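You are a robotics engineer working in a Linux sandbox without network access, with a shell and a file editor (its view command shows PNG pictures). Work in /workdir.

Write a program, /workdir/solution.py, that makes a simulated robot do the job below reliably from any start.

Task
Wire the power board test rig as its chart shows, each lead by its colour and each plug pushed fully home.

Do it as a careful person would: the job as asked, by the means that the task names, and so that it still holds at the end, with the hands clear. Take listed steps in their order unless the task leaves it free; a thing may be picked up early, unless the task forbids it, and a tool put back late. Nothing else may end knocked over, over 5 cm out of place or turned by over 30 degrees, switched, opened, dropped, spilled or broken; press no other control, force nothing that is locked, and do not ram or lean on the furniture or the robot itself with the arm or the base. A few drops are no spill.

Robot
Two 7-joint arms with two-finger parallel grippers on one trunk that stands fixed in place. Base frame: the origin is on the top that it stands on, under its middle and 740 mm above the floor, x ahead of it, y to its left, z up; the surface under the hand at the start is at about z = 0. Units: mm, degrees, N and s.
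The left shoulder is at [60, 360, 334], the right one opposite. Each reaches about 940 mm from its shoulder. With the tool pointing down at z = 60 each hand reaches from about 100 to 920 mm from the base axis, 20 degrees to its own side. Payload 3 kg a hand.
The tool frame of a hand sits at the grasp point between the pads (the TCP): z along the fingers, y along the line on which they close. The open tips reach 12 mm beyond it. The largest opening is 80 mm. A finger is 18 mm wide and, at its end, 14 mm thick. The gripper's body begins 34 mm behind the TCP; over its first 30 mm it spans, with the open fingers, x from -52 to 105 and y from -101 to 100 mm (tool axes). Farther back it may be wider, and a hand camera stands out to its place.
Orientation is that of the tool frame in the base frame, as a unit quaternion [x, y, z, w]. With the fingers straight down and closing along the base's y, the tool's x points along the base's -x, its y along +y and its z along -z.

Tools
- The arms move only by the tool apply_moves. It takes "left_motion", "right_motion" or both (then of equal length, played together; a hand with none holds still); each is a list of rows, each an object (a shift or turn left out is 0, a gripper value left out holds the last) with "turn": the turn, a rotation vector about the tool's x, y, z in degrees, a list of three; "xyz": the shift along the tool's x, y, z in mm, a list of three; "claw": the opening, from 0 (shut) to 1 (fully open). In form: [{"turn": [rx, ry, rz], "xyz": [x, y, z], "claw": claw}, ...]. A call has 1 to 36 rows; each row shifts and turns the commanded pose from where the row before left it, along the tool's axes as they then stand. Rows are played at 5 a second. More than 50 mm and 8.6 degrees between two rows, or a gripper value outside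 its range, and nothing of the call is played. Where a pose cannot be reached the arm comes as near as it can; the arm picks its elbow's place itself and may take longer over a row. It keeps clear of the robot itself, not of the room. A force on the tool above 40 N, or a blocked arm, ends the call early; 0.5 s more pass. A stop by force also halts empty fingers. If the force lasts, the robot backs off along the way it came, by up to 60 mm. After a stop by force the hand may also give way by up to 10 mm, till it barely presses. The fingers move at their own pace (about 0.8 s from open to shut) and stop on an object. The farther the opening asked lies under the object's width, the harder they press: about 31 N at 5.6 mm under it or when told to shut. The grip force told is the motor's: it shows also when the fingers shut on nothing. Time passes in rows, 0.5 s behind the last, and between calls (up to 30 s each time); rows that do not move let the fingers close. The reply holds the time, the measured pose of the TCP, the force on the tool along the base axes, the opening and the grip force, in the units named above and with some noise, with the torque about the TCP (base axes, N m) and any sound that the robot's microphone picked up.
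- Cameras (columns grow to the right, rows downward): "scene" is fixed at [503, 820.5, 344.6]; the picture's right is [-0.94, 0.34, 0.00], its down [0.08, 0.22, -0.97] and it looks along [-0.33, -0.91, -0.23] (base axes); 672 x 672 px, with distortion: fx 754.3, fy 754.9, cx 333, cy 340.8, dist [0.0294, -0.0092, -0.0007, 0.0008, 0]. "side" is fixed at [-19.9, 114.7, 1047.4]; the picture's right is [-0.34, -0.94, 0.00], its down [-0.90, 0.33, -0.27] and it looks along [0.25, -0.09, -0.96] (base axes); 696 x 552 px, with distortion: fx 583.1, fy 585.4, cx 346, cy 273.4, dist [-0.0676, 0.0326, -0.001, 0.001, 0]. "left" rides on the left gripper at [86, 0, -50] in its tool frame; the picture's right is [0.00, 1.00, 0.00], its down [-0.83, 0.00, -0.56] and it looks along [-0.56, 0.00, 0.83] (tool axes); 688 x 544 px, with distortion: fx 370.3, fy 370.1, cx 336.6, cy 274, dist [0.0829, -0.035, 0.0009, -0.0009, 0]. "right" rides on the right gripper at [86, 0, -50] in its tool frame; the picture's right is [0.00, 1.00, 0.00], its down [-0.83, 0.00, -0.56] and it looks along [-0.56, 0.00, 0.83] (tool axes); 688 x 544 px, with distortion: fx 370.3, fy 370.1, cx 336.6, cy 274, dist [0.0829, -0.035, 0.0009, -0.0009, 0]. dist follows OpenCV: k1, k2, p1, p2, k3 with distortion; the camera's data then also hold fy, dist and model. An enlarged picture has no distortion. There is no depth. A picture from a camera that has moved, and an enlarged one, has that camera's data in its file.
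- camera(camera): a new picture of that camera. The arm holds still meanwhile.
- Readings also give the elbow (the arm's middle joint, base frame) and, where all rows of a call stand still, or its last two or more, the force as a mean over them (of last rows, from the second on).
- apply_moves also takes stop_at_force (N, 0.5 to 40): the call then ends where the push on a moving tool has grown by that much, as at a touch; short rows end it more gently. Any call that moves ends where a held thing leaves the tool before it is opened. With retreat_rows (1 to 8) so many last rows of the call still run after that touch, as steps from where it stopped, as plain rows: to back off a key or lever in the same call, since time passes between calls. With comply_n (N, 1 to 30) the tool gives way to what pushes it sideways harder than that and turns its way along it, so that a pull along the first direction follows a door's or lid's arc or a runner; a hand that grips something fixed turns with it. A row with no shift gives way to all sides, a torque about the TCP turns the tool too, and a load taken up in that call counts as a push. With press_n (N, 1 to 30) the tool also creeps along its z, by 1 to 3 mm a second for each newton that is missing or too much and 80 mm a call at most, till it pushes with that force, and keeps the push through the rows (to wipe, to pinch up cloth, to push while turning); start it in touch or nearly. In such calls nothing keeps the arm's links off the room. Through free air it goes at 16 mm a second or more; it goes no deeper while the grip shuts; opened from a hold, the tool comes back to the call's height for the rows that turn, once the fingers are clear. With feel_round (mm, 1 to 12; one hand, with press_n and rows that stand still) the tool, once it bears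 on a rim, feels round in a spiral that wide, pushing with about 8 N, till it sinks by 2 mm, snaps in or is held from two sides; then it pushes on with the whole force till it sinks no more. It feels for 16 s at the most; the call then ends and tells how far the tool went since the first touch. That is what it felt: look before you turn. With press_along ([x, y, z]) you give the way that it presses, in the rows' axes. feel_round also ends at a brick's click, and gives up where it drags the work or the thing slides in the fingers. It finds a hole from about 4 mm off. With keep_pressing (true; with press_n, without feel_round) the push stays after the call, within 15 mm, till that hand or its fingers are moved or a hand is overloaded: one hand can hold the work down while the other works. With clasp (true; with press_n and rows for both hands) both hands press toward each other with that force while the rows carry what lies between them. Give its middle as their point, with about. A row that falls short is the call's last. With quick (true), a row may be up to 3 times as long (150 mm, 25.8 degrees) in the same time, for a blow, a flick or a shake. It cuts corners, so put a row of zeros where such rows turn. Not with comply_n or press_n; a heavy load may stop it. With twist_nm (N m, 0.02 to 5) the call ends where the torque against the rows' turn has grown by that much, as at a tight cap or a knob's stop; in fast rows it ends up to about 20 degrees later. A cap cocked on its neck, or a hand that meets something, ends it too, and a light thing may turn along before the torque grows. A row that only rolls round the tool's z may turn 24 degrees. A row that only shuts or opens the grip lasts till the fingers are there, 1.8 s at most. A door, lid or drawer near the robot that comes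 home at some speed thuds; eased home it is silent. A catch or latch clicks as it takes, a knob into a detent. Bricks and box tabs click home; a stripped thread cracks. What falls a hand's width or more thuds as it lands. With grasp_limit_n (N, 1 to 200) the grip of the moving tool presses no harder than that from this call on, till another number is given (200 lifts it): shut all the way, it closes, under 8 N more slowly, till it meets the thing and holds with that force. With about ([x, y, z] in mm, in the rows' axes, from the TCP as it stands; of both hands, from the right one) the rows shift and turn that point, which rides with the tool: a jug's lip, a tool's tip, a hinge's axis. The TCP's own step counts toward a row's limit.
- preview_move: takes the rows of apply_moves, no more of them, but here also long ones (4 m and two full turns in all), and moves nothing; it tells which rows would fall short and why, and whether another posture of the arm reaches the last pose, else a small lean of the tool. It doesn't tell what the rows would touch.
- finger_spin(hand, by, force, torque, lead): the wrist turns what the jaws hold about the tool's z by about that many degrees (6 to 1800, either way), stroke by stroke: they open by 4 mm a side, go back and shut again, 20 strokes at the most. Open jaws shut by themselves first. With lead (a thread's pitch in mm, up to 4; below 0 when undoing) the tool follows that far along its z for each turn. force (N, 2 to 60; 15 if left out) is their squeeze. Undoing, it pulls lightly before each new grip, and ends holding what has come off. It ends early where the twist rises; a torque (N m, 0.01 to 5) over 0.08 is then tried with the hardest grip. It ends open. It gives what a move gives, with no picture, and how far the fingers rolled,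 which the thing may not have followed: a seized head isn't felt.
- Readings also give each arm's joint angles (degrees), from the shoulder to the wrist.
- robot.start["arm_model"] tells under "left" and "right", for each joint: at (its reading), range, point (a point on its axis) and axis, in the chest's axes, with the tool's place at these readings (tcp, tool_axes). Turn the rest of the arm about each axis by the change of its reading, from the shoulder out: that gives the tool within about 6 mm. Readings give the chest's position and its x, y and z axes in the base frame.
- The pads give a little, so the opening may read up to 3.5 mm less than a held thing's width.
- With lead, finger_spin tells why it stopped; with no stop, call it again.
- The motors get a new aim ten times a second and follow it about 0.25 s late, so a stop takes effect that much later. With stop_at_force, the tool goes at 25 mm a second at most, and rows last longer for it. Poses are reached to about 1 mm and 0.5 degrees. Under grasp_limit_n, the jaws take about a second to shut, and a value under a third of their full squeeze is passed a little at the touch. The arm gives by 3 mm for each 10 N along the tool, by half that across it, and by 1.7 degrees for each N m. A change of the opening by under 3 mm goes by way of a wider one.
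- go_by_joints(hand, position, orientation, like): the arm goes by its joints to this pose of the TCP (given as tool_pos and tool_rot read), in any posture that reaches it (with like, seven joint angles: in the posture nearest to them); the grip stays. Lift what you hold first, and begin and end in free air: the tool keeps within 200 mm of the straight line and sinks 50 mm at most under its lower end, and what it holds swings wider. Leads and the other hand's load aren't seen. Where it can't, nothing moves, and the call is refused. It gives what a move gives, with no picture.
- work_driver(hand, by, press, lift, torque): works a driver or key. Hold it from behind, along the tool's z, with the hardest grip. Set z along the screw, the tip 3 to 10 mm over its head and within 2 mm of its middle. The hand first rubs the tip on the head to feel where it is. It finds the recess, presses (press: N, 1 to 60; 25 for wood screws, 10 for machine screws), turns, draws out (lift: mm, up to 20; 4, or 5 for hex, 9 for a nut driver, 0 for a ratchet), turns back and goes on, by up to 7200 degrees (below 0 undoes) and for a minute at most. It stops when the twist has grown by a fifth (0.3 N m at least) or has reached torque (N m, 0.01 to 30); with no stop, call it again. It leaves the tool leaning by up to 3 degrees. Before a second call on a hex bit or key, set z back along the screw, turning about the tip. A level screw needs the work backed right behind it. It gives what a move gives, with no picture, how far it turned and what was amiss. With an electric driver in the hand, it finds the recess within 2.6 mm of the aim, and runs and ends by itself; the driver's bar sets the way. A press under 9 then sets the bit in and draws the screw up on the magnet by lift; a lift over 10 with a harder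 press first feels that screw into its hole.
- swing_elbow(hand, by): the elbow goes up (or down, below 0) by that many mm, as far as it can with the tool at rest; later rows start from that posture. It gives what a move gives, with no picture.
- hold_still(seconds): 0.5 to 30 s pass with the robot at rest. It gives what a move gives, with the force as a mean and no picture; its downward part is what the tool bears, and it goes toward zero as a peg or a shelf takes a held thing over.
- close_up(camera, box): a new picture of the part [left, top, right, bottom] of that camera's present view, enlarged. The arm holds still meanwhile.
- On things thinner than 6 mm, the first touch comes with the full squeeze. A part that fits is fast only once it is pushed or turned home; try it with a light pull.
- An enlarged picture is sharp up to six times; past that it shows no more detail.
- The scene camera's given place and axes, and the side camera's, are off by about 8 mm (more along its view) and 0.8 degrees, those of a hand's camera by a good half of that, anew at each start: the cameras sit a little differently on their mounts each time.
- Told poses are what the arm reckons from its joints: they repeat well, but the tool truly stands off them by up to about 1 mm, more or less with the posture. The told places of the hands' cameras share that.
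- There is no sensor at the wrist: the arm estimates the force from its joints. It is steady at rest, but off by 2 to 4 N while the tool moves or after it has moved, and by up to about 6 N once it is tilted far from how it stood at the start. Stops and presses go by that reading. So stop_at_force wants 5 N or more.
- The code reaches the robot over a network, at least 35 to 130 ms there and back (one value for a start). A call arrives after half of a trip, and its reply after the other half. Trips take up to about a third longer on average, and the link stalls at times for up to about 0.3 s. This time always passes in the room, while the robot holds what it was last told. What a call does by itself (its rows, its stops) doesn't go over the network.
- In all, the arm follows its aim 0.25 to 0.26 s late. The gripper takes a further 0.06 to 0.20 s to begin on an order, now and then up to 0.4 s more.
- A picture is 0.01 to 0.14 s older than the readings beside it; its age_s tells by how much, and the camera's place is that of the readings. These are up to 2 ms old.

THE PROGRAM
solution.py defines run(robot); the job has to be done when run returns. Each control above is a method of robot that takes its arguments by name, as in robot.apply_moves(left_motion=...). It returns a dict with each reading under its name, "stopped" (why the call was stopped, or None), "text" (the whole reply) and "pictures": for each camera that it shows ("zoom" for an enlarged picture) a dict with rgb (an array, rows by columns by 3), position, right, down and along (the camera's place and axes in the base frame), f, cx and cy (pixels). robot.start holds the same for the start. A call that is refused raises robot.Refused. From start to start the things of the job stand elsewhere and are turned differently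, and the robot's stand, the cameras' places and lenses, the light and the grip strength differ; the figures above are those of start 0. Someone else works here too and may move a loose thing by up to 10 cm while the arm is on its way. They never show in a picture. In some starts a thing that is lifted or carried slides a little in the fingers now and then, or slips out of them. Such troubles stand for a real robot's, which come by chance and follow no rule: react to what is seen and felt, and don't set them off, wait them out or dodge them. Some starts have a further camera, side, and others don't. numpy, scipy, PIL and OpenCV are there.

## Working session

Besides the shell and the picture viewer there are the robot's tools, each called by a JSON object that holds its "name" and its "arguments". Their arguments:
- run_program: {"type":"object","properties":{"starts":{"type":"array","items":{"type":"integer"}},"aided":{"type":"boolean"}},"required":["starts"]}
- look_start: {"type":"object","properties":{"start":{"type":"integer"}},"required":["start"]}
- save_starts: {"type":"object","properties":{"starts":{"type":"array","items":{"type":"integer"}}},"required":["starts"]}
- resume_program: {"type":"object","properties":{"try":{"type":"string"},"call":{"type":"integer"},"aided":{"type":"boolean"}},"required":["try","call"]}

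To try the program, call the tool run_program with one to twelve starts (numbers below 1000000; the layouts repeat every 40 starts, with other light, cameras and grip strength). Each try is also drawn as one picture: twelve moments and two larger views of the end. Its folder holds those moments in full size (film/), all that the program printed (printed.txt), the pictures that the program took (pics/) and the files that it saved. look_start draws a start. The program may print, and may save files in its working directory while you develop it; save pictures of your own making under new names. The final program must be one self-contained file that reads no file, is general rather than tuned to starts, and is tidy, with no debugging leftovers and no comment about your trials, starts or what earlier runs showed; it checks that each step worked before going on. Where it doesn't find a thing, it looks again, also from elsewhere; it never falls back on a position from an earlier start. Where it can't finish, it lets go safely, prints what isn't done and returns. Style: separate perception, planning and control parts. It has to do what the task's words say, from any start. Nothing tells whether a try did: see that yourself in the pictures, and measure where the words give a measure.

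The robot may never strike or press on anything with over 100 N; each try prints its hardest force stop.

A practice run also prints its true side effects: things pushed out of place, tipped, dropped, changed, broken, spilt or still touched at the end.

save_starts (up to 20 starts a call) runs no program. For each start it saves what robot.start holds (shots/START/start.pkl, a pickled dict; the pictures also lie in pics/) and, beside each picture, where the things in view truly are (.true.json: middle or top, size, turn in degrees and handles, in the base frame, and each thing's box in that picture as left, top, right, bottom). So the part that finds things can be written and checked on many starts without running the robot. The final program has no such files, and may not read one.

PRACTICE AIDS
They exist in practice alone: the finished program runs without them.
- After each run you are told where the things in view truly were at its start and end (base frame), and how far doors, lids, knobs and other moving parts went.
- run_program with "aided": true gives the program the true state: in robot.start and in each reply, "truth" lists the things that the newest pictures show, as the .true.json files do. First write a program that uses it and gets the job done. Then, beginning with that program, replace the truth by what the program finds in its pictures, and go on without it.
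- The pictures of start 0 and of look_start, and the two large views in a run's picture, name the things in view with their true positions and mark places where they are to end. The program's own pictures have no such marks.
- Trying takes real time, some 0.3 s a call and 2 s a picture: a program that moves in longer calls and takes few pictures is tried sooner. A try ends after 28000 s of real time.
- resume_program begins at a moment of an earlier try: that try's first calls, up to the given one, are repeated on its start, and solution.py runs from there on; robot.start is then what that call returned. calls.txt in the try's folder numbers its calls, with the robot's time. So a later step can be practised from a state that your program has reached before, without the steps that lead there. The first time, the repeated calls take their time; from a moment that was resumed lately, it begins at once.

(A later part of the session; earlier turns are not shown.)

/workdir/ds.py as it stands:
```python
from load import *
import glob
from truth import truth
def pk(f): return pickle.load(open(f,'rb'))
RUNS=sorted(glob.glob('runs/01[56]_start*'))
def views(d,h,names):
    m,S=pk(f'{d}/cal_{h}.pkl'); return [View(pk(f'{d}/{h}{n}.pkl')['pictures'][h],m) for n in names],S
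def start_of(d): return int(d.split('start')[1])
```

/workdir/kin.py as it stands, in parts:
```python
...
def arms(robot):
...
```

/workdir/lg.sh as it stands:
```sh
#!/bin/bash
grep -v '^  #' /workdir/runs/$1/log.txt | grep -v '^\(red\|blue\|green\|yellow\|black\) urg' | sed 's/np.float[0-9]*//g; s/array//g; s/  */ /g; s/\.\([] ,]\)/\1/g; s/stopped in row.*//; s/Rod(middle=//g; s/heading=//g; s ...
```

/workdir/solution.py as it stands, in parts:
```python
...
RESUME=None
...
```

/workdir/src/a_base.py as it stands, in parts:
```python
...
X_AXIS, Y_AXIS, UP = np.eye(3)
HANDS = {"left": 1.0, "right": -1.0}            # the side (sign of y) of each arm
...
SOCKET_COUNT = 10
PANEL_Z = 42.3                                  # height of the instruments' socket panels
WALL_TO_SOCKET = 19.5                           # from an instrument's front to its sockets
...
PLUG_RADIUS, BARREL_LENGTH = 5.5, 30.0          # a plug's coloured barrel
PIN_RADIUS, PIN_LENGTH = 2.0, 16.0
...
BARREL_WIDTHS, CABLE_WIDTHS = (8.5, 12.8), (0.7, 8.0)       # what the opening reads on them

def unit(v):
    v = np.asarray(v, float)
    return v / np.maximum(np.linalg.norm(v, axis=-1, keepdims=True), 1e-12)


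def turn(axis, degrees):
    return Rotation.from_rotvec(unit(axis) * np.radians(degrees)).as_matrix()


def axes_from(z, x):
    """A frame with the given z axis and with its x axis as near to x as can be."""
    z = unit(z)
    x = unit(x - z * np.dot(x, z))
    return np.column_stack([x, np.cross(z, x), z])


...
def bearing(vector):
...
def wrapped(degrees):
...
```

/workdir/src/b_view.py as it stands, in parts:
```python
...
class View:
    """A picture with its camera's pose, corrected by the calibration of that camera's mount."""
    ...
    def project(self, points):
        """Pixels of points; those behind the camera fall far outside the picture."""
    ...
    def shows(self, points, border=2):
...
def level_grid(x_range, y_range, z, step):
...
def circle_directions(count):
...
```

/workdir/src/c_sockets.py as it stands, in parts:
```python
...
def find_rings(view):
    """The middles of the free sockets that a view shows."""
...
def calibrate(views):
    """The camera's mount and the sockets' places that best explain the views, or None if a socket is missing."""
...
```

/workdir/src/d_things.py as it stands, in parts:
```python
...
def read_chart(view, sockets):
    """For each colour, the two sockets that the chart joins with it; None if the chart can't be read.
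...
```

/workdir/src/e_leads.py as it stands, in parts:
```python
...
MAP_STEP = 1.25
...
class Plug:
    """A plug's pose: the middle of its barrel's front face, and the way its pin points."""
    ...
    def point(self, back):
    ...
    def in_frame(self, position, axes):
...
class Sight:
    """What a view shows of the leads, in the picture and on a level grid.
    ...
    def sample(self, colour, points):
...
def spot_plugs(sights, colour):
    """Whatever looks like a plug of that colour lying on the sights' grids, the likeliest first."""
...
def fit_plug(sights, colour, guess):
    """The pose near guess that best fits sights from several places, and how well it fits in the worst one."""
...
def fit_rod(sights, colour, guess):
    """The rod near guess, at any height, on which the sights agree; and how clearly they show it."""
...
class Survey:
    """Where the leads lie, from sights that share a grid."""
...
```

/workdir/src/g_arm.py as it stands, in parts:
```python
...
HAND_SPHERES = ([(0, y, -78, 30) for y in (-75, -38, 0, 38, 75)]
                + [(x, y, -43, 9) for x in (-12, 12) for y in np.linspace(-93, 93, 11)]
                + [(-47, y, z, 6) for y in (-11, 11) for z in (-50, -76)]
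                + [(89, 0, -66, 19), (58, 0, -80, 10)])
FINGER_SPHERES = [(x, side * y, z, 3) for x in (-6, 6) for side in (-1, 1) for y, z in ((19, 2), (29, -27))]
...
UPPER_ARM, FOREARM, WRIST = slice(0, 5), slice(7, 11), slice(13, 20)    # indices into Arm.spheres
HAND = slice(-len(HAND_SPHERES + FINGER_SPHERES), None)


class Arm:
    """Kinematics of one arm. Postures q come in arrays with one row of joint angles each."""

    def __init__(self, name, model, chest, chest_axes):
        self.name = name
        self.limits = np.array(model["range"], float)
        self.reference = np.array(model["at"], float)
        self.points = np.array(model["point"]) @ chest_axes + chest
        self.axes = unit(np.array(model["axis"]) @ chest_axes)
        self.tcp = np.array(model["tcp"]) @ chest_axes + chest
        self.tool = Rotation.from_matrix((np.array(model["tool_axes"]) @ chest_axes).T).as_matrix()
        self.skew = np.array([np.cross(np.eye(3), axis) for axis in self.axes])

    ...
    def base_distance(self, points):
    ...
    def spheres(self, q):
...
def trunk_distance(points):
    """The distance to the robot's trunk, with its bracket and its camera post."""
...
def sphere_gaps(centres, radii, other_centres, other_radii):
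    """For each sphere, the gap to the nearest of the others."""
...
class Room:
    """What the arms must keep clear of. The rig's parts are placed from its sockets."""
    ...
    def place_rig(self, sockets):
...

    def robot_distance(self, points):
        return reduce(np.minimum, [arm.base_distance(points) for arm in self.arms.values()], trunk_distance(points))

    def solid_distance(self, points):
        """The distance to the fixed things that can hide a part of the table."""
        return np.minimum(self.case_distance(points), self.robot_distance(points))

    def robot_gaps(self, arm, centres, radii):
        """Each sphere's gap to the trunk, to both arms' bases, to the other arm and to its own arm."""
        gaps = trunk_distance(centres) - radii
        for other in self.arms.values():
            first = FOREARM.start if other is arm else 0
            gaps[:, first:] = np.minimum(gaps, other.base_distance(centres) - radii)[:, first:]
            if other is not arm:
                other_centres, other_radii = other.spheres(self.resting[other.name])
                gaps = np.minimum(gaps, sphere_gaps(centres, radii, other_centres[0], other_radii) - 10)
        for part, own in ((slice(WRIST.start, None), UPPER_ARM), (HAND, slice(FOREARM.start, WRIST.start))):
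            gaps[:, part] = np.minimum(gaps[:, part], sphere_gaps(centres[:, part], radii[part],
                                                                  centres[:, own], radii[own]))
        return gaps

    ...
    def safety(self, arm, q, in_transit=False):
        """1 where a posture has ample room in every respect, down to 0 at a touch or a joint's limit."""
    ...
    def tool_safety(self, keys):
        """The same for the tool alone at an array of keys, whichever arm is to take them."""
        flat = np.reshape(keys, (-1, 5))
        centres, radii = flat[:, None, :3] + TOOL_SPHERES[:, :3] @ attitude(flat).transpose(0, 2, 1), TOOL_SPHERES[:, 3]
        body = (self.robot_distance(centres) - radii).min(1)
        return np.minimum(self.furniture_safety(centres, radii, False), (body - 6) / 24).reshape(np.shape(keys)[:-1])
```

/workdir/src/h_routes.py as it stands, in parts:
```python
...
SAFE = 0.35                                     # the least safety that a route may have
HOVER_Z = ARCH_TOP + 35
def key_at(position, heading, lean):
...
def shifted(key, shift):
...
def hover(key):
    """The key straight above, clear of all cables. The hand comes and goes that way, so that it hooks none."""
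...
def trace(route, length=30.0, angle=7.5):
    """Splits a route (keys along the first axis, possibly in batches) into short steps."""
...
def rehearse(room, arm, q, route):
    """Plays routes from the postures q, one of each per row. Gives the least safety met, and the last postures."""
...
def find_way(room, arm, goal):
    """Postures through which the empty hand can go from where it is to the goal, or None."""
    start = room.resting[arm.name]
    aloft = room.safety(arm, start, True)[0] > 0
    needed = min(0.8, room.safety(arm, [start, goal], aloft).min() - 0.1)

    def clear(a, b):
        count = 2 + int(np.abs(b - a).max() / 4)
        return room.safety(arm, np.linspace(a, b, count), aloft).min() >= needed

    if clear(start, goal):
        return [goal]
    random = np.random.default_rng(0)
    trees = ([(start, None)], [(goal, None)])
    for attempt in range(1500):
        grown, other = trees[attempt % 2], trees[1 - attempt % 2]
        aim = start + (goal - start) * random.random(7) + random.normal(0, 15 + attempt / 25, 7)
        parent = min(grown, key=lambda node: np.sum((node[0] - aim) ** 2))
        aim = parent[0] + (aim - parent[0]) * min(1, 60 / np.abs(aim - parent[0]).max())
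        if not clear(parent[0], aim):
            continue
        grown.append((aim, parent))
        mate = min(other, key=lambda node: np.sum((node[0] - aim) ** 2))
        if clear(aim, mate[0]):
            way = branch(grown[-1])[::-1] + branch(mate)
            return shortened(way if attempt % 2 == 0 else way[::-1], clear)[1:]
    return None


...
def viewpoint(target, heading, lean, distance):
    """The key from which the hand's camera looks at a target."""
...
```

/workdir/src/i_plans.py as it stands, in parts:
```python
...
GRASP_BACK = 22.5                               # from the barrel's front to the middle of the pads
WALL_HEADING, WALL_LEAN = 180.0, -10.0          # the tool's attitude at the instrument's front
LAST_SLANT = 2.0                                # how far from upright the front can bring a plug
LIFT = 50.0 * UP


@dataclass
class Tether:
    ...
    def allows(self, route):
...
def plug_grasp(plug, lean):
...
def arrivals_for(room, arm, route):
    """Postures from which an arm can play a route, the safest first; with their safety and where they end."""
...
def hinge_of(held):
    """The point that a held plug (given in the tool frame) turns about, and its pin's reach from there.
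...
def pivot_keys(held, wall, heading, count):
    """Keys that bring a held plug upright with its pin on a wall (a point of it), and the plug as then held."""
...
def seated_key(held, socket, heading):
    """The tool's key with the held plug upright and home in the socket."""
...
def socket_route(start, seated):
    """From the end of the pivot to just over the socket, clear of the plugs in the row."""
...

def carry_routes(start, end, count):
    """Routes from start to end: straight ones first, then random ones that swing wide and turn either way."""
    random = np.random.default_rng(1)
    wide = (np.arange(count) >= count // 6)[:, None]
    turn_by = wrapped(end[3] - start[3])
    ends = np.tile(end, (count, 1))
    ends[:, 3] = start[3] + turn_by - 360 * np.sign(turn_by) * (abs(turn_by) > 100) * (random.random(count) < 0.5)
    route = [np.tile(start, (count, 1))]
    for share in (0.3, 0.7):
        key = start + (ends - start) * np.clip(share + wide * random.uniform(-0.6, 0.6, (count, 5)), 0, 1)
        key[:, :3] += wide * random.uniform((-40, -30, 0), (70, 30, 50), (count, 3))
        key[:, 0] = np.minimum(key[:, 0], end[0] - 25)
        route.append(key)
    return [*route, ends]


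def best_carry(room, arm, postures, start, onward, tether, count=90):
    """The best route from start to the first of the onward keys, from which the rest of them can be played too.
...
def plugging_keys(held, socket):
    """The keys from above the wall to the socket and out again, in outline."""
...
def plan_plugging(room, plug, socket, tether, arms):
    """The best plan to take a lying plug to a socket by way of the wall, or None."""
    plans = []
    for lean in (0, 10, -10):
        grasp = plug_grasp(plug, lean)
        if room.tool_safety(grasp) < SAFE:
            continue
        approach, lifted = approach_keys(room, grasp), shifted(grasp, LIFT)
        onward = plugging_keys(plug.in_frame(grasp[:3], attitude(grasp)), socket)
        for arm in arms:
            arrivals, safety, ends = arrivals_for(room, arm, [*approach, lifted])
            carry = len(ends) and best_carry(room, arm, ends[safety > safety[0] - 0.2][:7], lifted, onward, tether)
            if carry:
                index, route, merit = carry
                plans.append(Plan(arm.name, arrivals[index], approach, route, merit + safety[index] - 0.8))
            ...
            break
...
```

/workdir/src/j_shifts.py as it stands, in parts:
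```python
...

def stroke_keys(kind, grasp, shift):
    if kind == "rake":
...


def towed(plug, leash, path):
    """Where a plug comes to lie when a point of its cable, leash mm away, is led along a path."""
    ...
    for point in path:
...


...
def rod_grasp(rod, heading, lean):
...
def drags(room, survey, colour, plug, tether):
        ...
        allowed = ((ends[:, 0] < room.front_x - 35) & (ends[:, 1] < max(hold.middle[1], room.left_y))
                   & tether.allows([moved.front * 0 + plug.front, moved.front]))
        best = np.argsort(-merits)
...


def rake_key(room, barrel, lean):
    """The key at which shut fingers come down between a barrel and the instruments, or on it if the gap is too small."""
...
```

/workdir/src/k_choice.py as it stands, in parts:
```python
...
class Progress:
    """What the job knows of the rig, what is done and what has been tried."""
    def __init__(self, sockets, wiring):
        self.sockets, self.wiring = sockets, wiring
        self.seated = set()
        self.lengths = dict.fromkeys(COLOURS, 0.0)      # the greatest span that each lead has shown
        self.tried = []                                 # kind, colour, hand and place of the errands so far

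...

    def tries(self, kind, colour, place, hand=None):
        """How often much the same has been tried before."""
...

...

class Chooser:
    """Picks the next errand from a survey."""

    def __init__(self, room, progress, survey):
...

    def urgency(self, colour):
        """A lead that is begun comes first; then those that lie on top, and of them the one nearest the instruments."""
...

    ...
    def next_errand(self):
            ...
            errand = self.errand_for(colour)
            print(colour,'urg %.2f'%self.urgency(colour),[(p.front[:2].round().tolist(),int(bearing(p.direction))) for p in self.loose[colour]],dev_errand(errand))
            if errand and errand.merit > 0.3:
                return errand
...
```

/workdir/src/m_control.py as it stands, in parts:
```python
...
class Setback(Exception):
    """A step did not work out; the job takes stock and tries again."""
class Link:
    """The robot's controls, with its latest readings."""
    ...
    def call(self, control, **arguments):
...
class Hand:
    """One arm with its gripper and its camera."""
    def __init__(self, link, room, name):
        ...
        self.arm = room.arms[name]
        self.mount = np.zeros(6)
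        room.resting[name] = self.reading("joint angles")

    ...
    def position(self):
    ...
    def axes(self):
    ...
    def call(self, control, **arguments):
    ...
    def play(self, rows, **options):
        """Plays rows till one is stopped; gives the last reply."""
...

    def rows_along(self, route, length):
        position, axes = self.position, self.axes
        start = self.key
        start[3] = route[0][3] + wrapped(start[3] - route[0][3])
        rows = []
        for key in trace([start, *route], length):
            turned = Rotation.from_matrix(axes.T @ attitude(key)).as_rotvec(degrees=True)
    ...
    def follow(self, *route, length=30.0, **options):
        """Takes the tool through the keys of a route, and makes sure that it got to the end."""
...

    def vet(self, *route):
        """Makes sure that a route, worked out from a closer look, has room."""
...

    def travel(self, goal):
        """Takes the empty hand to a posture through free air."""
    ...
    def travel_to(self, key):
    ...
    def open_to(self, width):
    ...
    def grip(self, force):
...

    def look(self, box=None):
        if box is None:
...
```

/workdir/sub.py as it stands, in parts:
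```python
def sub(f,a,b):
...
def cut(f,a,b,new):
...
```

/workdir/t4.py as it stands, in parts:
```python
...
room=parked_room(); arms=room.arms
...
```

```bash
cd /workdir && python3 t6.py
```

```text
141.0 0 13 180 the arm would meet the robot's body trunk -38 own 134 jm 0 safety -1.83
117.0 0 70 180 the arm would meet the robot's body trunk -2 own 125 jm 10 safety -0.33
165.0 0 13 90 the arm would meet the robot's body trunk -28 own 199 jm 12 safety -1.42
159.0 0 70 90 the arm would meet the robot's body trunk -13 own 184 jm 2 safety -0.79
147.0 0 13 -90 the arm would meet the robot's body trunk -46 own 168 jm 24 safety -2.17
111.0 0 70 -90 the arm would meet the robot's body trunk -41 own 177 jm 18 safety -1.96
87.0 0 13 0 None trunk -64 own 163 jm 23 safety -2.90
81.0 0 70 0 None trunk -58 own 174 jm 17 safety -2.67
87.0 70 13 -90 None trunk -35 own 223 jm 32 safety -1.70
81.0 70 70 -90 None trunk -39 own 212 jm 29 safety -1.86
141.0 -70 13 90 the arm would meet the robot's body trunk -2 own 147 jm 15 safety -0.35
129.0 -70 70 90 the arm would meet the robot's body trunk 6 own 125 jm 0 safety -0.01
87.0 -70 13 -90 None trunk -43 own 96 jm 14 safety -2.03
81.0 -70 70 -90 None trunk -3 own 115 jm 5 safety -0.37
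the right arm has no safe posture at [ 300. -300.  225.   90.    0.]
the right arm has no safe posture at [ 300. -360.  225.   90.    0.]
the right arm has no safe posture at [ 300. -250.  225.  -90.    0.]
the right arm has no safe posture at [ 300. -250.  225.  120.    0.]
the right arm has no safe posture at [ 300. -330.  225.  180.    0.]
87.0 -200 13 90 None trunk 38 own 44 jm 0 safety 0.00
243.0 -200 70 90 joint 4 at its end (1 is at the shoulder) trunk 50 own 84 jm 0 safety 0.00
the right arm has no safe posture at [ 270. -200.  225.  -90.    0.]
```

```bash
cd /workdir && ./lg.sh 019_start9 150 | grep -v 'at wall\|upright\|^done\|CHECK\|^slid' | cut -c1-130; cat sub.py t4.py
```

```text
DO black rake left m 0.82/0.82 plug [ 310 -239] s None at [ 326 -225 13 180 0] to [ 300 -225 13 180 0]
rod ([ 310 , -224.8, 5.5]), (-90.00), 5.5) ([ 313 , -224.8, 5.5]), (-90.00), 5.5) 1.0
DO black plug left m 0.74/0.59 plug [ 301 -240] s 5 at [ 301 -218 13 90 0] to [286 -43 71 180 -10]
fit 1 [ 300.8 -238.8 5.5] [ 0.1 -100 -0 ] 0.54 truth (([-0.2, -0.8, -0.5]), 1.1, 90)
insert [-0.4 0 -0.1] None 
push [ 0.1 -0.1 -4.7] snap 
DO black rake right m 0.80/0.80 plug [319 228] s None at [326 216 13 180 0] to [291 216 13 180 0]
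rod ([311.8, 215.9, 5.5]), (59.99), 5.5) ([310.9, 216.4, 5.5]), (59.99), 5.5) 0.86
DO black plug right m 0.97/0.77 plug [304 224] s 1 at [ 292 205 13 -120 0] to [ 286 188 71 -180 -10]
fit 1 [302.3 224.3 5.5] [48.2 87.6 0 ] 0.48 truth (([-2.1, -0.8, -0.5]), -0.8, 90)
insert [-2.3 0.2 -4.8] snap 
DO yellow drag left m 0.78/0.78 plug [258 -20] s None at [248 38 12 100 0] to [253 67 18 100 0]
rod ([247.5, 37.5, 2.2]), np.int64(100), 2.2) ([248.5, 37.7, 2.2]), np.int64(92), 2.2) 0.52
DO yellow plug right m 0.90/0.48 plug [227 331] s 3 at [231 309 13 -80 0] to [ 286 66 71 -180 -10]
SETBACK the right hand fell short of its aim
DO yellow drag right m 0.85/0.85 plug [226 331] s None at [241 271 12 100 0] to [269 224 18 100 0]
rod ([241.2, 271.2, 2.2]), np.int64(100), 2.2) ([242.2, 271.4, 7.2]), np.int64(100), 2.2) 0.91
DO yellow plug right m 0.93/0.70 plug [259 286] s 3 at [263 264 13 -80 0] to [ 286 66 71 -180 -10]
fit 1 [261.6 283.9 5.5] [-9 99.6 0 ] 0.72 truth (([-1.8, -0.1, -0.5]), 7.2, 90)
insert [-1 -0.1 -5.2] snap 
DO yellow rake left m 0.82/0.82 plug [271 -74] s None at [289 -60 13 180 0] to [248 -60 13 180 0]
rod ([268.9, -59.7, 5.5]), (-80.00), 5.5) ([268.9, -59.7, 8 ]), (-80.00), 5.5) 0.96
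DO yellow drag right m 0.54/0.54 plug [235 -80] s None at [250 -14 12 260 0] to [236 65 18 260 0]
rod ([250 , -13.8, 2.2]), np.int64(80), 2.2) ([249 , -13.6, 4.7]), np.int64(80), 2.2) 0.89
DO yellow plug left m 0.56/0.77 plug [224 -4] s 4 at [228 19 13 80 0] to [286 -5 71 180 -10]
fit 1 [227.2 1.2 8.6] [-17.2 -98.2 -8.1] 0.67 truth (([0.4, 1.1, 3.2]), -0.9, 90)
insert [0.3 0.3 2.2] snap 
DO green plug right m 0.82/0.67 plug [199 157] s 7 at [203 135 13 -80 0] to [ 286 -119 71 -180 -10]
fit 1 [196.9 154.5 5.5] [-22.8 97.4 0 ] 0.77 truth (([-1.5, -0.3, -0.5]), 5.2, 90)
insert [ 0 -0.6 0.7] None 
push [ 0.4 -0.3 -5.5] snap 
DO green plug left m 0.96/0.52 plug [ 295 -204] s 9 at [ 285 -186 15 120 -10] to [ 286 -234 66 180 -10]
fit 1 [ 296.9 -203.1 7.5] [ 54.8 -83.3 -7.7] 0.76 truth (([-1 , 0.7, 2 ]), 0.3, 90)
SETBACK the left hand has too little room there
DO green drag left m 0.77/0.77 plug [ 296 -205] s None at [ 289 -193 12 120 0] to [ 262 -241 18 120 0]
rod ([ 289.2, -193.4, 5.5]), (-59.99), 5.5) ([ 290.1, -192.9, 8 ]), (-51.99), 5.5) 0.97
SETBACK the left hand has too little room there
DO green rake left m 0.86/0.86 plug [ 296 -205] s None at [ 314 -193 13 180 0] to [ 249 -193 13 180 0]
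rod ([ 289.2, -193.4, 5.5]), (-59.99), 5.5) ([ 289.2, -193.4, 5.5]), (-59.99), 5.5) 0.98
DO green plug left m 0.92/0.77 plug [ 229 -224] s 9 at [ 233 -201 13 80 0] to [ 286 -234 71 180 -10]
fit 1 [ 230.8 -221.3 6.5] [-10 -99.3 -6.9] 0.75 truth (([-0.5, 0.6, 1 ]), -0.8, 90)
insert [-0.6 0.4 -1.4] snap 
DO blue plug left m 0.86/0.67 plug [ 235 -275] s 8 at [ 224 -256 13 120 0] to [ 286 -190 71 180 -10]
SETBACK the left hand fell short of its aim
DO blue drag left m 0.65/0.65 plug [92 18] s None at [141 -71 12 280 0] to [ 245 -109 18 280 0]
rod ([141.2, -71.2, 2.2]), np.int64(100), 2.2) ([141.2, -71.2, 4.7]), np.int64(100), 2.2) 0.87
DO blue plug left m 0.94/0.74 plug [ 235 -327] s 8 at [ 243 -305 13 70 0] to [ 286 -190 71 180 -10]
fit 1 [ 238.3 -323.7 5.5] [-28.3 -95.9 -0 ] 0.75 truth (([ 0.3, 0.1, -0.5]), 4.6, 90)
insert [-0.7 0.5 1.1] None 
push [ 0.4 0.4 -4.1] snap 
DO blue plug right m 0.76/0.76 plug [204 -11] s 6 at [219 -28 13 -50 0] to [ 286 -81 71 -180 -10]
fit 1 [204.2 -9.4 5.5] [-57.5 81.9 0 ] 0.75 truth (([-1.8, -0.1, -0.5]), -0.9, 89)
insert [-0.7 -0.1 -5.7] snap 
DO red drag right m 0.86/0.86 plug [111 140] s None at [111 126 12 90 0] to [163 145 18 90 0]
rod ([111.2, 126 , 5.5]), (90.0), 5.5) ([113.2, 126 , 8 ]), (90.0), 5.5) 0.91
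DO red plug right m 0.92/0.72 plug [164 160] s 0 at [164 138 13 -90 0] to [ 286 232 71 -180 -10]
fit 1 [165.7 154.6 5.5] [ 6.4 99.8 0 ] 0.75 truth (([-1.8, -0.4, -0.5]), 5.4, 90)
insert [-0.8 0.8 -1.5] None 
push [-0 0.5 -4 ] snap 
DO red plug left m 0.92/0.60 plug [177 74] s 2 at [191 91 13 50 0] to [286 110 71 180 -10]
fit 1 [178.3 75 7.5] [-71.8 -68.8 -10.8] 0.71 truth (([ 0.4, -0.2, 2.2]), -0.2, 90)
SETBACK the left hand has too little room there
DO red plug right m 0.49/0.25 plug [178 74] s 2 at [191 90 15 50 -10] to [ 286 110 66 -180 -10]
fit 1 [177.1 75.3 6.7] [-72.1 -68.4 -11.3] 0.69 truth (([-0.9, 0.1, 1.5]), -0.5, 90)
insert [ 0.1 0 -2.6] snap 
def sub(f,a,b):
    s=open('/workdir/src/'+f).read(); assert s.count(a)==1,(f,s.count(a),a); open('/workdir/src/'+f,'w').write(s.replace(a,b))
def cut(f,a,b,new):
    "replace from a up to (not including) b; b None = to the end"
    s=open('/workdir/src/'+f).read(); i=s.index(a); j=len(s) if b is None else s.index(b,i+1); open('/workdir/src/'+f,'w').write(s[:i]+new+s[j:])
from ds import *
exec(open('dev.py').read().split('def dev_errand')[1].join(['def dev_errand','']))
room=parked_room(); arms=room.arms
W={'red': [0, 2], 'yellow': [3, 4], 'green': [7, 9], 'blue': [6, 8], 'black': [1, 5]}
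for d in RUNS:
    V,S=views(d,'left',['s0','s1']); room.place_rig(S)
    grid=level_grid((-70,room.front_x-2),(-470,450),PLUG_RADIUS,MAP_STEP)
    sv=Survey([Sight(v,grid,room.solid_distance) for v in V]); print(d,S[0])
    ch=Chooser(room,Progress(S,W),sv)
    for c in sorted(COLOURS,key=ch.urgency,reverse=True):
        t0=time.time(); e=ch.errand_for(c)
        print('  ',c[:3],'%.2f'%ch.urgency(c),*['(%d,%d,%d c%.1f)'%(*p.front[:2],bearing(p.direction),comfort(room,p)) for p in ch.loose[c]],dev_errand(e),'%.1fs'%(time.time()-t0))
```

```bash
cd /workdir && cp -r src src_019 && cat > ed1.py <<'E'
from sub import *
# ---- arm
cut('g_arm.py','    def __init__(self, name, model, chest, chest_axes):','        self.limits','''    def __init__(self, name, start):
        model, chest, chest_axes = start["arm_model"][name], start["chest position"], np.array(start["chest axes"])
        self.name = name
''')
sub('g_arm.py','''HAND = slice(-len(HAND_SPHERES + FINGER_SPHERES), None)
''','''HAND = slice(-len(HAND_SPHERES + FINGER_SPHERES), None)
BASE_BERTH = 27.0                               # the robot keeps each arm this much farther from the other's base
''')
cut('g_arm.py','    def robot_distance(self, points):','    def solid_distance','''    def robot_distance(self, points, berth=0.0):
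        bases = [arm.base_distance(points) - berth for arm in self.arms.values()]
        return reduce(np.minimum, bases, trunk_distance(points))

''')
cut('g_arm.py','        gaps = trunk_distance(centres) - radii\n','        for part, own','''        other = self.arms[other_hand(arm.name)]
        other_centres, other_radii = other.spheres(self.resting[other.name])
        gaps = reduce(np.minimum, [trunk_distance(centres) - radii, other.base_distance(centres) - radii - BASE_BERTH,
                                   sphere_gaps(centres, radii, other_centres[0], other_radii) - 10])
        gaps[:, FOREARM.start:] = np.minimum(gaps, arm.base_distance(centres) - radii)[:, FOREARM.start:]
''')
sub('g_arm.py','body = (self.robot_distance(centres) - radii).min(1)','body = (self.robot_distance(centres, BASE_BERTH) - radii).min(1)')
sub('a_base.py','''def unit(v):''','''def other_hand(name):
    return "left" if name == "right" else "right"


def unit(v):''')
cut('a_base.py','def turn(axis','def axes_from','')
# ---- routes
cut('h_routes.py','    aloft = room.safety','    if clear(start, goal)','''    needed = min(0.8, room.safety(arm, goal, True)[0] - 0.1)
    lacks = {aloft: max(0.0, needed + 0.1 - room.safety(arm, start, aloft)[0]) for aloft in (True, False)}

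    def clear(a, b):
        """A start that lacks room is put up with, but less and less as the arm leaves it."""
        q = np.linspace(a, b, 2 + int(np.abs(b - a).max() / 4))
        grace = np.clip(1.2 - np.abs(q - start).max(1) / 40, 0, 1)
        return all(np.all(room.safety(arm, q, aloft) >= needed - grace * lack)
                   for aloft, lack in lacks.items() if aloft or lacks[True] > 0)

''')
sub('j_shifts.py','tether.allows([moved.front * 0 + plug.front, moved.front])','tether.allows(np.broadcast_arrays(plug.front, moved.front))')
sub('k_choice.py',"""            print(colour,'urg %.2f'%self.urgency(colour),[(p.front[:2].round().tolist(),int(bearing(p.direction))) for p in self.loose[colour]],dev_errand(errand))
""","")
sub('k_choice.py','''    def urgency(self''','''    def misses_a_plug(self):
        """Whether the loose plug of a lead that is begun, or both plugs of another one, are not in view."""
        return not all(self.loose.values())

    def urgency(self''')
# ---- control
cut('m_control.py','    def vet(self','    def travel(self','''    def has_room(self, *route):
        """Whether there is room for a route that was worked out from a closer look."""
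        route = [self.key_near(route[0]), *route]
        return rehearse(self.room, self.arm, self.room.resting[self.name], route)[0][0] > 0.1

    def try_to_follow(self, *route, length, force):
        """Goes along a route till the hand meets that force; tells whether it got to the end."""
        return not self.play(self.rows_along(route, length), stop_at_force=force)["stopped"]

''')
sub('m_control.py','''        start = self.key
        start[3] = route[0][3] + wrapped(start[3] - route[0][3])
        rows = []
        for key in trace([start, *route], length):''','''        rows = []
        for key in trace([self.key_near(route[0]), *route], length):''')
sub('m_control.py','''    def rows_along(self''','''    def key_near(self, other):
        """The hand's key, with its heading written as near to that of another key as can be."""
        key = self.key
        key[3] = other[3] + wrapped(key[3] - other[3])
        return key

    def rows_along(self''')
sub('m_control.py','''        self.mount = np.zeros(6)
''','''        self.mount = np.zeros(6)                # how its camera is off
        self.sockets = None                     # the sockets' places, as this arm reckons them
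''')
cut('m_control.py','    def look(self',None,'''    def look(self):
        return View(self.link.call("camera", camera=self.name)["pictures"][self.name], self.mount)

    def look_enlarged(self, pixel):
        box = np.round([*(pixel - (60, 48)), *(pixel + (60, 48))]).astype(int).tolist()
        return View(self.link.call("close_up", camera=self.name, box=box)["pictures"]["zoom"], self.mount)
''')
# ---- perception: is a plug home
s=open('src/e_leads.py').read()
open('src/e_leads.py','w').write(s+'''

def collar_shows(view, socket):
    """Whether a slanting view shows a socket's bright metal collar, which a plug that is home covers."""
    rim = socket + np.linspace(2.0, 3.6, 5)[:, None, None] * circle_directions(48)
    paleness = view.sample(rim).min(-1).max(0)
    return np.sum(paleness > 0.45 * np.percentile(view.image.max(-1), 90)) >= 10
''')
E
python3 ed1.py
cat > src/n_skills.py <<'E'


# ---- Taking hold and letting go ------------------------------------------------------

NARROW = 17.0                                   # the opening with which the fingers go down among the leads
FULL_GRIP, PIVOT_GRIP = 200.0, 10.0             # N
SNAG = 18.0                                     # N: more than it takes to brush a cable aside


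def look_closely(hand, plan, place):
    """Goes through the plan's two lookouts; gives what they show round a place, the nearer sight first."""
    grid = level_grid(place[0] + np.array([-70, 70]), place[1] + np.array([-70, 70]), place[2], MAP_STEP)
    hand.open_to(NARROW)
    hand.travel(plan.posture)
    first = hand.look()
    hand.follow(plan.approach[1])
    hand.follow(plan.approach[2], length=15, stop_at_force=SNAG)
    return [Sight(view, grid, hand.room.solid_distance) for view in (hand.look(), first)]


def roomy_grasp(hand, grasps, shifts=()):
    """The first of some grasps that the hand has room for, and for the shifts that are to follow."""
    for grasp in grasps:
        if hand.has_room(shifted(grasp, 60 * UP), grasp, *(shifted(grasp, shift) for shift in shifts)):
            return grasp
    raise Setback(f"the {hand.name} hand has too little room there")


def come_down(hand, key, force):
    """Lowers the fingers to a key; gives how far above it they met something."""
    hand.follow(shifted(key, 60 * UP), shifted(key, 18 * UP), length=8, stop_at_force=14)
    hand.try_to_follow(key, length=3, force=force)
    return hand.position[2] - key[2]


def holds(hand, widths=BARREL_WIDTHS):
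    return widths[0] < hand.opening < widths[1]


def make_sure_of_hold(hand, widths=BARREL_WIDTHS):
    if not holds(hand, widths):
        raise Setback(f"the fingers stand {hand.opening:.1f} mm apart, which is not what they should hold")


def take_hold(hand, grasp, widths):
    """Goes down to a grasp and shuts the fingers on something whose width lies in a range."""
    if come_down(hand, grasp, 14) > 5:
        raise Setback("the fingers came down on something")
    hand.grip(FULL_GRIP)
    make_sure_of_hold(hand, widths)


def withdraw(hand):
    """Lets go, and rises clear of the cables. Where one lies across the hand, it ducks out towards the robot."""
    hand.open_to(NARROW + 3)
    for _ in range(4):
        if hand.position[2] > HOVER_Z - 10 or hand.try_to_follow(hover(hand.key), length=15, force=10):
            return
        aside = shifted(hand.key, -35 * X_AXIS - 12 * UP * (hand.position[2] > 95))
        if hand.room.tool_safety(aside) > SAFE:
            hand.try_to_follow(aside, length=8, force=SNAG)


# ---- Moving a plug on the table ------------------------------------------------------

def find_hold(hand, errand):
    sights = look_closely(hand, errand.plan, errand.hold.middle)
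    hold, clearness = fit_rod(sights, errand.colour, errand.hold)
    if clearness < 0.35:
        raise Setback(f"the {errand.colour} lead is not where it was seen")
    return hold


def drag(hand, errand):
    hold, plan = find_hold(hand, errand), errand.plan
    shift = (plan.onward[-1] - plan.grasp)[:3] * (1, 1, 0)
    headings = plan.grasp[3] + (hold.heading - errand.hold.heading) * np.array([1, 0])
    grasp = roomy_grasp(hand, [rod_grasp(hold, heading, plan.grasp[4]) for heading in headings], drag_shifts(shift))
    if abs(np.sin(np.radians(grasp[3] - hold.heading))) > 0.2:
        hand.open_to(26 + 2 * hold.radius)
    take_hold(hand, grasp, BARREL_WIDTHS if hold.radius == PLUG_RADIUS else CABLE_WIDTHS)
    hand.follow(*stroke_keys("drag", hand.key, shift), length=10, stop_at_force=12)


def rake(hand, errand):
    shift = (errand.plan.onward[-1] - errand.plan.grasp)[:3]
    grasp = roomy_grasp(hand, [rake_key(hand.room, find_hold(hand, errand), errand.plan.grasp[4])], [shift])
    hand.open_to(6)
    if come_down(hand, grasp, 6) > 13:
        raise Setback("the fingers came down on something")
    lower = (grasp[2] - hand.position[2]).clip(-2, 0) * UP
    hand.follow(shifted(hand.key, shift + lower), length=5, stop_at_force=SNAG)
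    hand.follow(shifted(hand.key, 25 * UP))


# ---- Plugging in ---------------------------------------------------------------------

def pick_up(hand, errand):
    """Takes the errand's plug off the table; gives it as it is held."""
    sights = look_closely(hand, errand.plan, errand.plug.front)
    near = [plug for plug in spot_plugs(sights[:1], errand.colour)
            if np.linalg.norm(plug.front - errand.plug.front) < 22 and plug.direction @ errand.plug.direction > 0.8]
    plug, quality = fit_plug(sights, errand.colour, (near + [errand.plug])[0])
    if quality < 0.35:
        raise Setback(f"the {errand.colour} plug is not where it was seen")
    grasps = [plug_grasp(plug, lean) for lean in (errand.plan.grasp[4], *GRASP_LEANS)]
    take_hold(hand, roomy_grasp(hand, grasps, [LIFT]), BARREL_WIDTHS)
    held = plug.in_frame(hand.position, hand.axes)
    return Plug(held.front * (1, 0, 1), unit(held.direction * (1, 0, 1)))


def carry(hand, held, socket, tether, passed):
    """Takes the held plug from the table to the wall before a socket, and notes the keys that it has passed."""
    lifted, onward = shifted(hand.key, LIFT), plugging_keys(held, socket)
    hand.follow(lifted, length=10, stop_at_force=SNAG)
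    passed.append(lifted)
    way = best_carry(hand.room, hand.arm, hand.room.resting[hand.name][None], lifted, onward, tether)
    if not way:
        raise Setback("there is no way to the socket from here")
    for key in way[1][1:]:
        make_sure_of_hold(hand)
        hand.follow(key, length=10, stop_at_force=SNAG)
        passed.append(key)
    hand.follow(passed[-1] + onward[1] - onward[0], length=10, stop_at_force=SNAG)
    make_sure_of_hold(hand)


def touch_wall(hand, held, wall):
    """Moves the pin up to the wall; gives the plug as that shows it to be held."""
    hinge, reach = hinge_of(held)
    direction = hand.axes @ held.direction

    def slid():
        return (wall[0] - (hand.position + hand.axes @ hinge)[0]) / direction[0] - reach - 1.5

    for _ in range(4):
        if slid() < -12:
            break
        if not hand.try_to_follow(shifted(hand.key, (slid() + 13) * X_AXIS), length=1.5, force=5) and slid() < 8:
            return Plug(held.front + slid() * held.direction, held.direction)
    raise Setback("the pin did not meet the instrument's front")


def stand_upright(hand, held, wall):
    """Rolls the held plug upright against the wall; gives it as then held."""
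    held = touch_wall(hand, held, wall)
    keys, upright = pivot_keys(held, wall, hand.key[3], 12)
    hand.grip(PIVOT_GRIP)
    hand.follow(*keys, length=2.5)
    hand.grip(FULL_GRIP)
    make_sure_of_hold(hand)
    return upright


def snapped(reply):
    return "snap" in str(reply.get("heard"))


def find_hole(hand, held, socket):
    """Takes the upright plug from the wall to the socket and feels it in; tells whether it snapped home."""
    seated = seated_key(held, socket, hand.key[3])
    hand.follow(*socket_route(hand.key, seated), shifted(seated, (PIN_LENGTH + 3) * UP), length=6, stop_at_force=SNAG)
    make_sure_of_hold(hand)
    reply = hand.play([{}] * 3, press_n=20, feel_round=6, press_along=(hand.axes.T @ -UP).tolist())
    if hand.position[2] > seated[2] + PIN_LENGTH - 5 and not snapped(reply):
        raise Setback("the pin did not find the hole")
    return snapped(reply)


def push_home(hand, socket):
    """Takes a new, square hold of a plug that stands in its socket and pushes it down; tells whether it snapped."""
    grasp = standing_grasp(socket, hand.key[3])
    hand.open_to(NARROW)
    hand.try_to_follow(grasp, length=4, force=SNAG)
    hand.grip(FULL_GRIP)
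    return holds(hand) and snapped(hand.play(hand.rows_along([shifted(grasp, -16 * UP)], 1.5), stop_at_force=24))


def put_back(hand, passed):
    """Takes a held plug back through the keys that it came by, and sets it down."""
    if hand.position[0] > hand.room.front_x - 45:
        raised = shifted(hand.key, max(0.0, 105 - hand.position[2]) * UP - 4 * X_AXIS)
        hand.try_to_follow(raised, length=10, force=SNAG)
    for key in passed[:0:-1]:
        if not hand.try_to_follow(key, length=15, force=SNAG):
            break
    hand.try_to_follow(shifted(hand.key, (passed[0][2] + 4 - hand.position[2]) * UP), length=4, force=6)


def plug_in(hand, errand):
    """Leaves the errand's plug standing in its socket; tells whether it was heard to snap home."""
    socket = hand.sockets[errand.socket]
    held = pick_up(hand, errand)
    passed = [hand.key]
    try:
        carry(hand, held, socket, errand.tether, passed)
        held = stand_upright(hand, held, socket - WALL_TO_SOCKET * X_AXIS)
        home = find_hole(hand, held, socket)
    except Setback:
        if holds(hand, (CABLE_WIDTHS[0], NARROW)):
            put_back(hand, passed)
        raise
    return home or push_home(hand, socket)


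def push_again(hand, socket):
    """Comes to a socket from the front and pushes down the plug in it; tells whether there is one."""
    route = revisit_keys(socket)
    arrivals = arrivals_for(hand.room, hand.arm, route)[0]
    if not len(arrivals):
        raise Setback(f"the {hand.name} hand cannot get at that socket")
    hand.open_to(NARROW + 3)
    hand.travel(arrivals[0])
    hand.follow(*route[1:], length=8, stop_at_force=SNAG)
    return push_home(hand, socket) or hand.opening > BARREL_WIDTHS[0]
E
cat > src/p_job.py <<'E'


# ======================================================================================
# The job
# ======================================================================================

MOST_ROUNDS = 60
RIG_VIEWS = [(135, -20, 380), (180, -40, 410), (225, -20, 380), (180, -15, 450),        # heading, lean, distance
             (150, -30, 450), (210, -30, 450), (180, -28, 330), (165, -8, 400), (195, -8, 400)]
TABLE_VIEWS = [(150, 180, -35), (-180, 180, -35)]                                       # y, heading, lean
FURTHER_VIEWS = [(0, 180, -48), (280, 200, -30), (-300, 160, -30), (100, 100, -20), (-100, 260, -20)]


def attempt(step, *arguments):
    """Gives what a step gives, or None after a setback."""
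    try:
        return step(*arguments)
    except Setback as setback:
        print(f"Setback: {setback}.")
        return None


class Job:
    def __init__(self, robot):
        self.link = Link(robot)
        self.room = Room({name: Arm(name, robot.start) for name in HANDS})
        self.hands = {name: Hand(self.link, self.room, name) for name in HANDS}
        self.progress = None

    # ---- Looking ----

    def park(self, hand):
        withdraw(hand)
        hand.travel_to(key_at([490, 330 * HANDS[hand.name], 540], 180, 0))

    @staticmethod
    def look_from(hand, key):
        hand.travel_to(key)
        return hand.look()

    def find_rig(self, hand):
        """The middle of the row of sockets."""
        for y, lean in ((0, -15), (80, -25), (-80, -25), (0, -35)):
            view = attempt(self.look_from, hand, viewpoint(np.array([330, y, PANEL_Z]), 180, lean, 450))
            rings = find_rings(view) if view else []
            if len(rings) == SOCKET_COUNT:
                self.room.place_rig(rings)
                return rings.mean(0)
        raise Setback("the row of sockets is not to be seen")

    def measure_rig(self, hand, middle):
        """Finds the sockets, and how the hand's camera is off, from as many views as it takes."""
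        views = []
        for slant in RIG_VIEWS:
            views += filter(None, [attempt(self.look_from, hand, viewpoint(middle, *slant))])
            found = len(views) >= 4 and calibrate(views)
            if found:
                hand.mount, hand.sockets = found
                return
        raise Setback("the sockets cannot be measured")

    def read_wiring(self, hand):
        for offset in ((50, 0, 338), (20, 0, 310), (70, 60, 370), (70, -60, 370)):
            view = attempt(self.look_from, hand, key_at(hand.sockets.mean(0) + offset, 180, 0))
            wiring = view and read_chart(view, hand.sockets)
            if wiring:
                return wiring
        raise Setback("the chart cannot be read")

    def get_ready(self):
        left, right = self.hands["left"], self.hands["right"]
        for hand in (left, right):
            raised = shifted(hand.key, max(0, 400 - hand.position[2]) * UP)
            hand.follow(raised, key_at([470, raised[1], 480], *raised[3:]), length=48)
        right.travel_to(key_at([490, -330, 540], 180, 0))
        middle = self.find_rig(left)
        self.measure_rig(left, middle)
        self.park(left)
        self.measure_rig(right, middle)
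        self.progress = Progress((left.sockets + right.sockets) / 2, self.read_wiring(right))
        self.room.place_rig(self.progress.sockets)

    def look_over_table(self, hand, viewings):
        grid = level_grid((-70, self.room.front_x - 2), (-470, 450), PLUG_RADIUS, MAP_STEP)
        views = [attempt(self.look_from, hand, viewpoint(np.array([self.room.front_x - 90, y, 0]), heading, lean, 380))
                 for y, heading, lean in sorted(viewings, key=lambda viewing: viewing[0] * HANDS[hand.name])]
        self.park(hand)
        return [Sight(view, grid, self.room.solid_distance) for view in views if view]

    def choose(self, hand):
        """Surveys the table with a hand's camera, from more places if need be; gives the next errand."""
        withdraw(hand)
        sights = []
        for viewings in (TABLE_VIEWS, FURTHER_VIEWS):
            sights += self.look_over_table(hand, viewings)
            chooser = sights and Chooser(self.room, self.progress, Survey(sights))
            if chooser and (viewings is FURTHER_VIEWS or not chooser.misses_a_plug()):
                errand = chooser.next_errand()
                if errand:
                    return errand
        raise Setback("no loose plug can be got at")

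    def looks_home(self, hand, k):
        socket = hand.sockets[k]
        withdraw(hand)
        for lean in (10, 3, -4):
            key = viewpoint(np.array([socket[0], socket[1].clip(-150, 150), socket[2]]), 180, lean, 350)
            view = attempt(self.look_from, hand, key)
            if view:
                return not collar_shows(hand.look_enlarged(view.project(socket)), socket)
        raise Setback("the socket cannot be looked at")

    # ---- Doing ----

    def set_seated(self, sockets):
        self.progress.seated = set(sockets)
        self.room.plugged = [self.progress.sockets[k] for k in sockets]

    def check(self, k):
        """Makes sure that the plug in a socket is home, pushing again if need be; frees the socket if it is empty."""
        hand = self.hands["right" if self.progress.sockets[k][1] > 0 else "left"]
        self.park(self.hands[other_hand(hand.name)])
        for _ in range(3):
            if self.looks_home(hand, k):
                self.progress.checked.add(k)
                return
            if attempt(push_again, hand, hand.sockets[k]) is False:
                self.set_seated(self.progress.seated - {k})
                return

    def carry_out(self, errand):
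        hand = self.hands[errand.plan.hand]
        self.progress.note(errand)
        if errand.kind == "plug":
            snapped_home = plug_in(hand, errand)
            self.set_seated(self.progress.seated | {errand.socket})
            if not snapped_home:
                self.check(errand.socket)
        else:
            {"drag": drag, "rake": rake}[errand.kind](hand, errand)

    def next_round(self):
        """Does one errand; with all plugs in, looks at each of them instead."""
        self.progress.checked.clear()
        if len(self.progress.seated) == SOCKET_COUNT:
            for k in range(SOCKET_COUNT):
                self.check(k)
        else:
            hand = min(self.hands.values(), key=lambda hand: hand.position[2])
            self.park(self.hands[other_hand(hand.name)])
            self.carry_out(self.choose(hand))

    def work(self):
        for _ in range(MOST_ROUNDS):
            attempt(self.next_round)
            if len(self.progress.checked) == SOCKET_COUNT:
                return

    def finish(self):
        for hand in sorted(self.hands.values(), key=lambda hand: hand.position[2]):
            attempt(self.park, hand)
        print(self.progress.report() if self.progress else "Not done: no lead is plugged in.")


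def run(robot):
    job = Job(robot)
    attempt(job.get_ready)
    if job.progress:
        job.work()
    job.finish()
E
cat > ed2.py <<'E'
from sub import *
sub('i_plans.py','LIFT = 50.0 * UP\n','LIFT = 50.0 * UP\nGRASP_LEANS = (0, 10, -10)\n')
sub('i_plans.py','for lean in (0, 10, -10):','for lean in GRASP_LEANS:')
sub('i_plans.py','def carry_routes(','''def standing_grasp(socket, heading):
    return key_at(socket + 28 * UP, heading, -6)


def revisit_keys(socket):
    """Down in front of a plug that stands in its socket, and on till it is between the fingers."""
    grasp = standing_grasp(socket, WALL_HEADING)
    before = shifted(grasp, -30 * X_AXIS)
    return [hover(before), before, grasp]


def carry_routes(''')
cut('j_shifts.py','def stroke_keys(','def towed','''def drag_shifts(shift):
    return [20 * UP, shift + 20 * UP, shift + 6 * UP]


def stroke_keys(kind, grasp, shift):
    return [shifted(grasp, step) for step in (drag_shifts(shift) if kind == "drag" else [shift])]


''')
sub('k_choice.py','''        self.seated = set()
''','''        self.seated = set()                             # the sockets that hold their plug
        self.checked = set()                            # those of them seen to be home since the last errand
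''')
sub('k_choice.py','''    def tries(self''','''    def note(self, errand):
        place = errand.hold.middle if errand.hold else errand.plug.point(GRASP_BACK)
        self.tried.append((errand.kind, errand.colour, errand.plan.hand, place))

    def tries(self''')
sub('k_choice.py','''

class Chooser:''','''
    def report(self):
        lacking = [f"the {colour} plug of socket {k + 1} from the left is {'not seen to be home' if k in self.seated else 'not in'}"
                   for colour in COLOURS for k in self.wiring[colour] if k not in self.checked]
        return f"Not done: {'; '.join(lacking)}." if lacking else "The rig is wired as its chart shows."


class Chooser:''')
E
python3 ed2.py
cat > dev.py <<'E'

# ---- development only
import builtins, pickle, time as _time, os, traceback
np.set_printoptions(precision=1, suppress=True, linewidth=200)
_log=open('log.txt','a')
def print(*a): _log.write(' '.join(str(v) for v in a)+'\n'); _log.flush()
_G=globals(); _J=[]
def wrap(owner,name):
    def deco(f):
        old=getattr(owner,name) if owner else _G[name]
        new=lambda *a,**k: f(old,*a,**k)
        if owner: setattr(owner,name,new)
        else: _G[name]=new
    return deco
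@wrap(Arm,'__init__')
def _(old,self,name,st):
    old(self,name,st if 'arm_model' in st else pickle.load(open('/workdir/shots/0/start.pkl','rb')))
@wrap(Link,'call')
def _(old,self,control,**k):
    self.n=getattr(self,'n',0)+1
    o=old(self,control,**k)
    h=k.get('hand') or k.get('camera') or ('left' if 'left_motion' in k else 'right')
    if control in('camera','close_up'):
        pickle.dump({a:b for a,b in o.items() if a in('pictures','truth')},open('p%d.pkl'%self.n,'wb'))
        print('  #%d'%self.n,control,h); return o
    ex={a:b for a,b in k.items() if a in('stop_at_force','press_n','feel_round','grasp_limit_n')}
    print('  #%d'%self.n,control[:5],h[0],len(k.get(h+'_motion',[])),ex or '',o[h+'_tool_pos'],'q',np.round(o[h+'_joint angles']).astype(int),'F',o[h+'_ft_force'],'w',o[h+'_opening'],o.get('heard',''),(o['stopped'] or '')[:90],'t',o['clock'])
    if o.get('heard') and 'snap' not in str(o['heard']): print('HEARD',self.n,o['heard'])
    if o['stopped'] and 'stop_at_force' not in k and 'press_n' not in k: print('STOP',self.n,o['stopped'][:100])
    return o
@wrap(None,'attempt')
def _(old,step,*a):
    try: return step(*a)
    except Setback as e:
        tb=[f.name for f in traceback.extract_tb(e.__traceback__) if f.name not in('_','<lambda>','next_round','carry_out','follow')]
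        print('SETBACK',_J[0].link.n,'>'.join(tb),e)
def true_plugs(o,c):
    T=o.get('truth',[]); T=T if isinstance(T,list) else T['things']
    return [t for t in T if t['name']==c+' banana plug']
@wrap(None,'fit_plug')
def _(old,sights,colour,guess):
    plug,q=old(sights,colour,guess); T=true_plugs(_J[0].link.readings,colour); e=''
    if T:
        t=min(T,key=lambda t:np.linalg.norm(t['centre']-plug.point(7))); e=plug.point(7)-t['centre'],round(float((bearing(plug.direction)-t['yaw'])%180-90),1),t['tilt']
    print('fit',plug.front,plug.direction*100,'%.2f'%q,e); return plug,q
@wrap(None,'fit_rod')
def _(old,sights,colour,guess):
    r,q=old(sights,colour,guess); print('rod',r.middle,int(r.heading),r.middle-guess.middle,'%.2f'%q); return r,q
@wrap(None,'touch_wall')
def _(old,hand,held,wall):
    h=old(hand,held,wall); print('slid %.1f'%((h.front-held.front)@held.direction)); return h
@wrap(None,'find_hole')
def _(old,hand,held,socket):
    seated=seated_key(held,socket,hand.key[3]); r='fail'
    try: r=old(hand,held,socket); return r
    finally: print('insert',hand.position-seated[:3],r)
@wrap(None,'push_home')
def _(old,hand,socket):
    r=old(hand,socket); print('push',hand.position-socket-28*UP,hand.opening,r); return r
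@wrap(None,'collar_shows')
def _(old,view,socket):
    r=old(view,socket); pickle.dump((vars(view),socket),open('c%d.pkl'%_J[0].link.n,'wb')); print('collar',_J[0].link.n,socket.round(),r); return r
@wrap(Hand,'has_room')
def _(old,self,*route):
    r=old(self,*route)
    if not r: print('noroom',route[1].round(),self.room.resting[self.name].round())
    return r
def dev_errand(e):
    return e and f"{e.kind} {e.plan.hand} m {e.merit:.2f}/{e.plan.merit:.2f} plug {e.plug.front[:2].round()} s {e.socket} at {e.plan.approach[-1].round()} to {e.plan.onward[-1].round()}"
@wrap(Chooser,'errand_for')
def _(old,self,colour):
    e=old(self,colour); print(colour,'urg %.2f'%self.urgency(colour),[(p.front[:2].round().tolist(),int(bearing(p.direction))) for p in self.loose[colour]],dev_errand(e)); return e
@wrap(Job,'carry_out')
def _(old,self,errand):
    print('DO',self.link.n,errand.colour,dev_errand(errand)); return old(self,errand)
@wrap(Job,'next_round')
def _(old,job):
    st={k:v for k,v in vars(job).items() if k not in('link','room','hands')}
    st['_hands']={h:{k:v for k,v in vars(hand).items() if k not in('link','room','arm')} for h,hand in job.hands.items()}
    st['_room']={k:v for k,v in vars(job.room).items() if k not in('arms',)}
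    st['progress']=vars(job.progress)
    pickle.dump(st,open('state%d.pkl'%job.link.n,'wb')); print('CHECKPOINT',job.link.n,sorted(job.progress.seated),'t',job.link.readings['clock'],'cpu %.0f'%_time.process_time())
    return old(job)
@wrap(Job,'get_ready')
def _(old,job):
    _J.append(job)
    if not RESUME: return old(job)
    run,n=RESUME
    st=pickle.load(open(f'/workdir/runs/{run}/state{n}.pkl','rb')); job.link.n=n
    for h,v in st.pop('_hands').items(): vars(job.hands[h]).update(v)
    vars(job.room).update({k:v for k,v in st.pop('_room').items() if k!='resting'}); job.progress=Progress(None,None); vars(job.progress).update(st.pop('progress')); vars(job).update(st)
@wrap(None,'run')
def _(old,robot):
    try: old(robot)
    except Exception: print(traceback.format_exc()); builtins.print('EXC',traceback.format_exc().splitlines()[-1])
E
cat > e2.py <<'E'
MOST_ROUNDS=40
E
sed -i "s/return {h:Arm(h,st.*/return {h:Arm(h,st) for h in HANDS}/" load.py
./mk.sh e2.py; cat ds.py | head -20; python3 t4.py 2>&1 | head -20
```

```text
from load import *
import glob
from truth import truth
def pk(f): return pickle.load(open(f,'rb'))
RUNS=sorted(glob.glob('runs/01[56]_start*'))
def views(d,h,names):
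    m,S=pk(f'{d}/cal_{h}.pkl'); return [View(pk(f'{d}/{h}{n}.pkl')['pictures'][h],m) for n in names],S
def start_of(d): return int(d.split('start')[1])
Traceback (most recent call last):
  File "/workdir/t4.py", line 2, in <module>
    exec(open('dev.py').read().split('def dev_errand')[1].join(['def dev_errand','']))
    ~~~~^^^^^^^^^^^^^^^^^^^^^^^^^^^^^^^^^^^^^^^^^^^^^^^^^^^^^^^^^^^^^^^^^^^^^^^^^^^^^^
  File "<string>", line 3, in <module>
NameError: name 'wrap' is not defined
```

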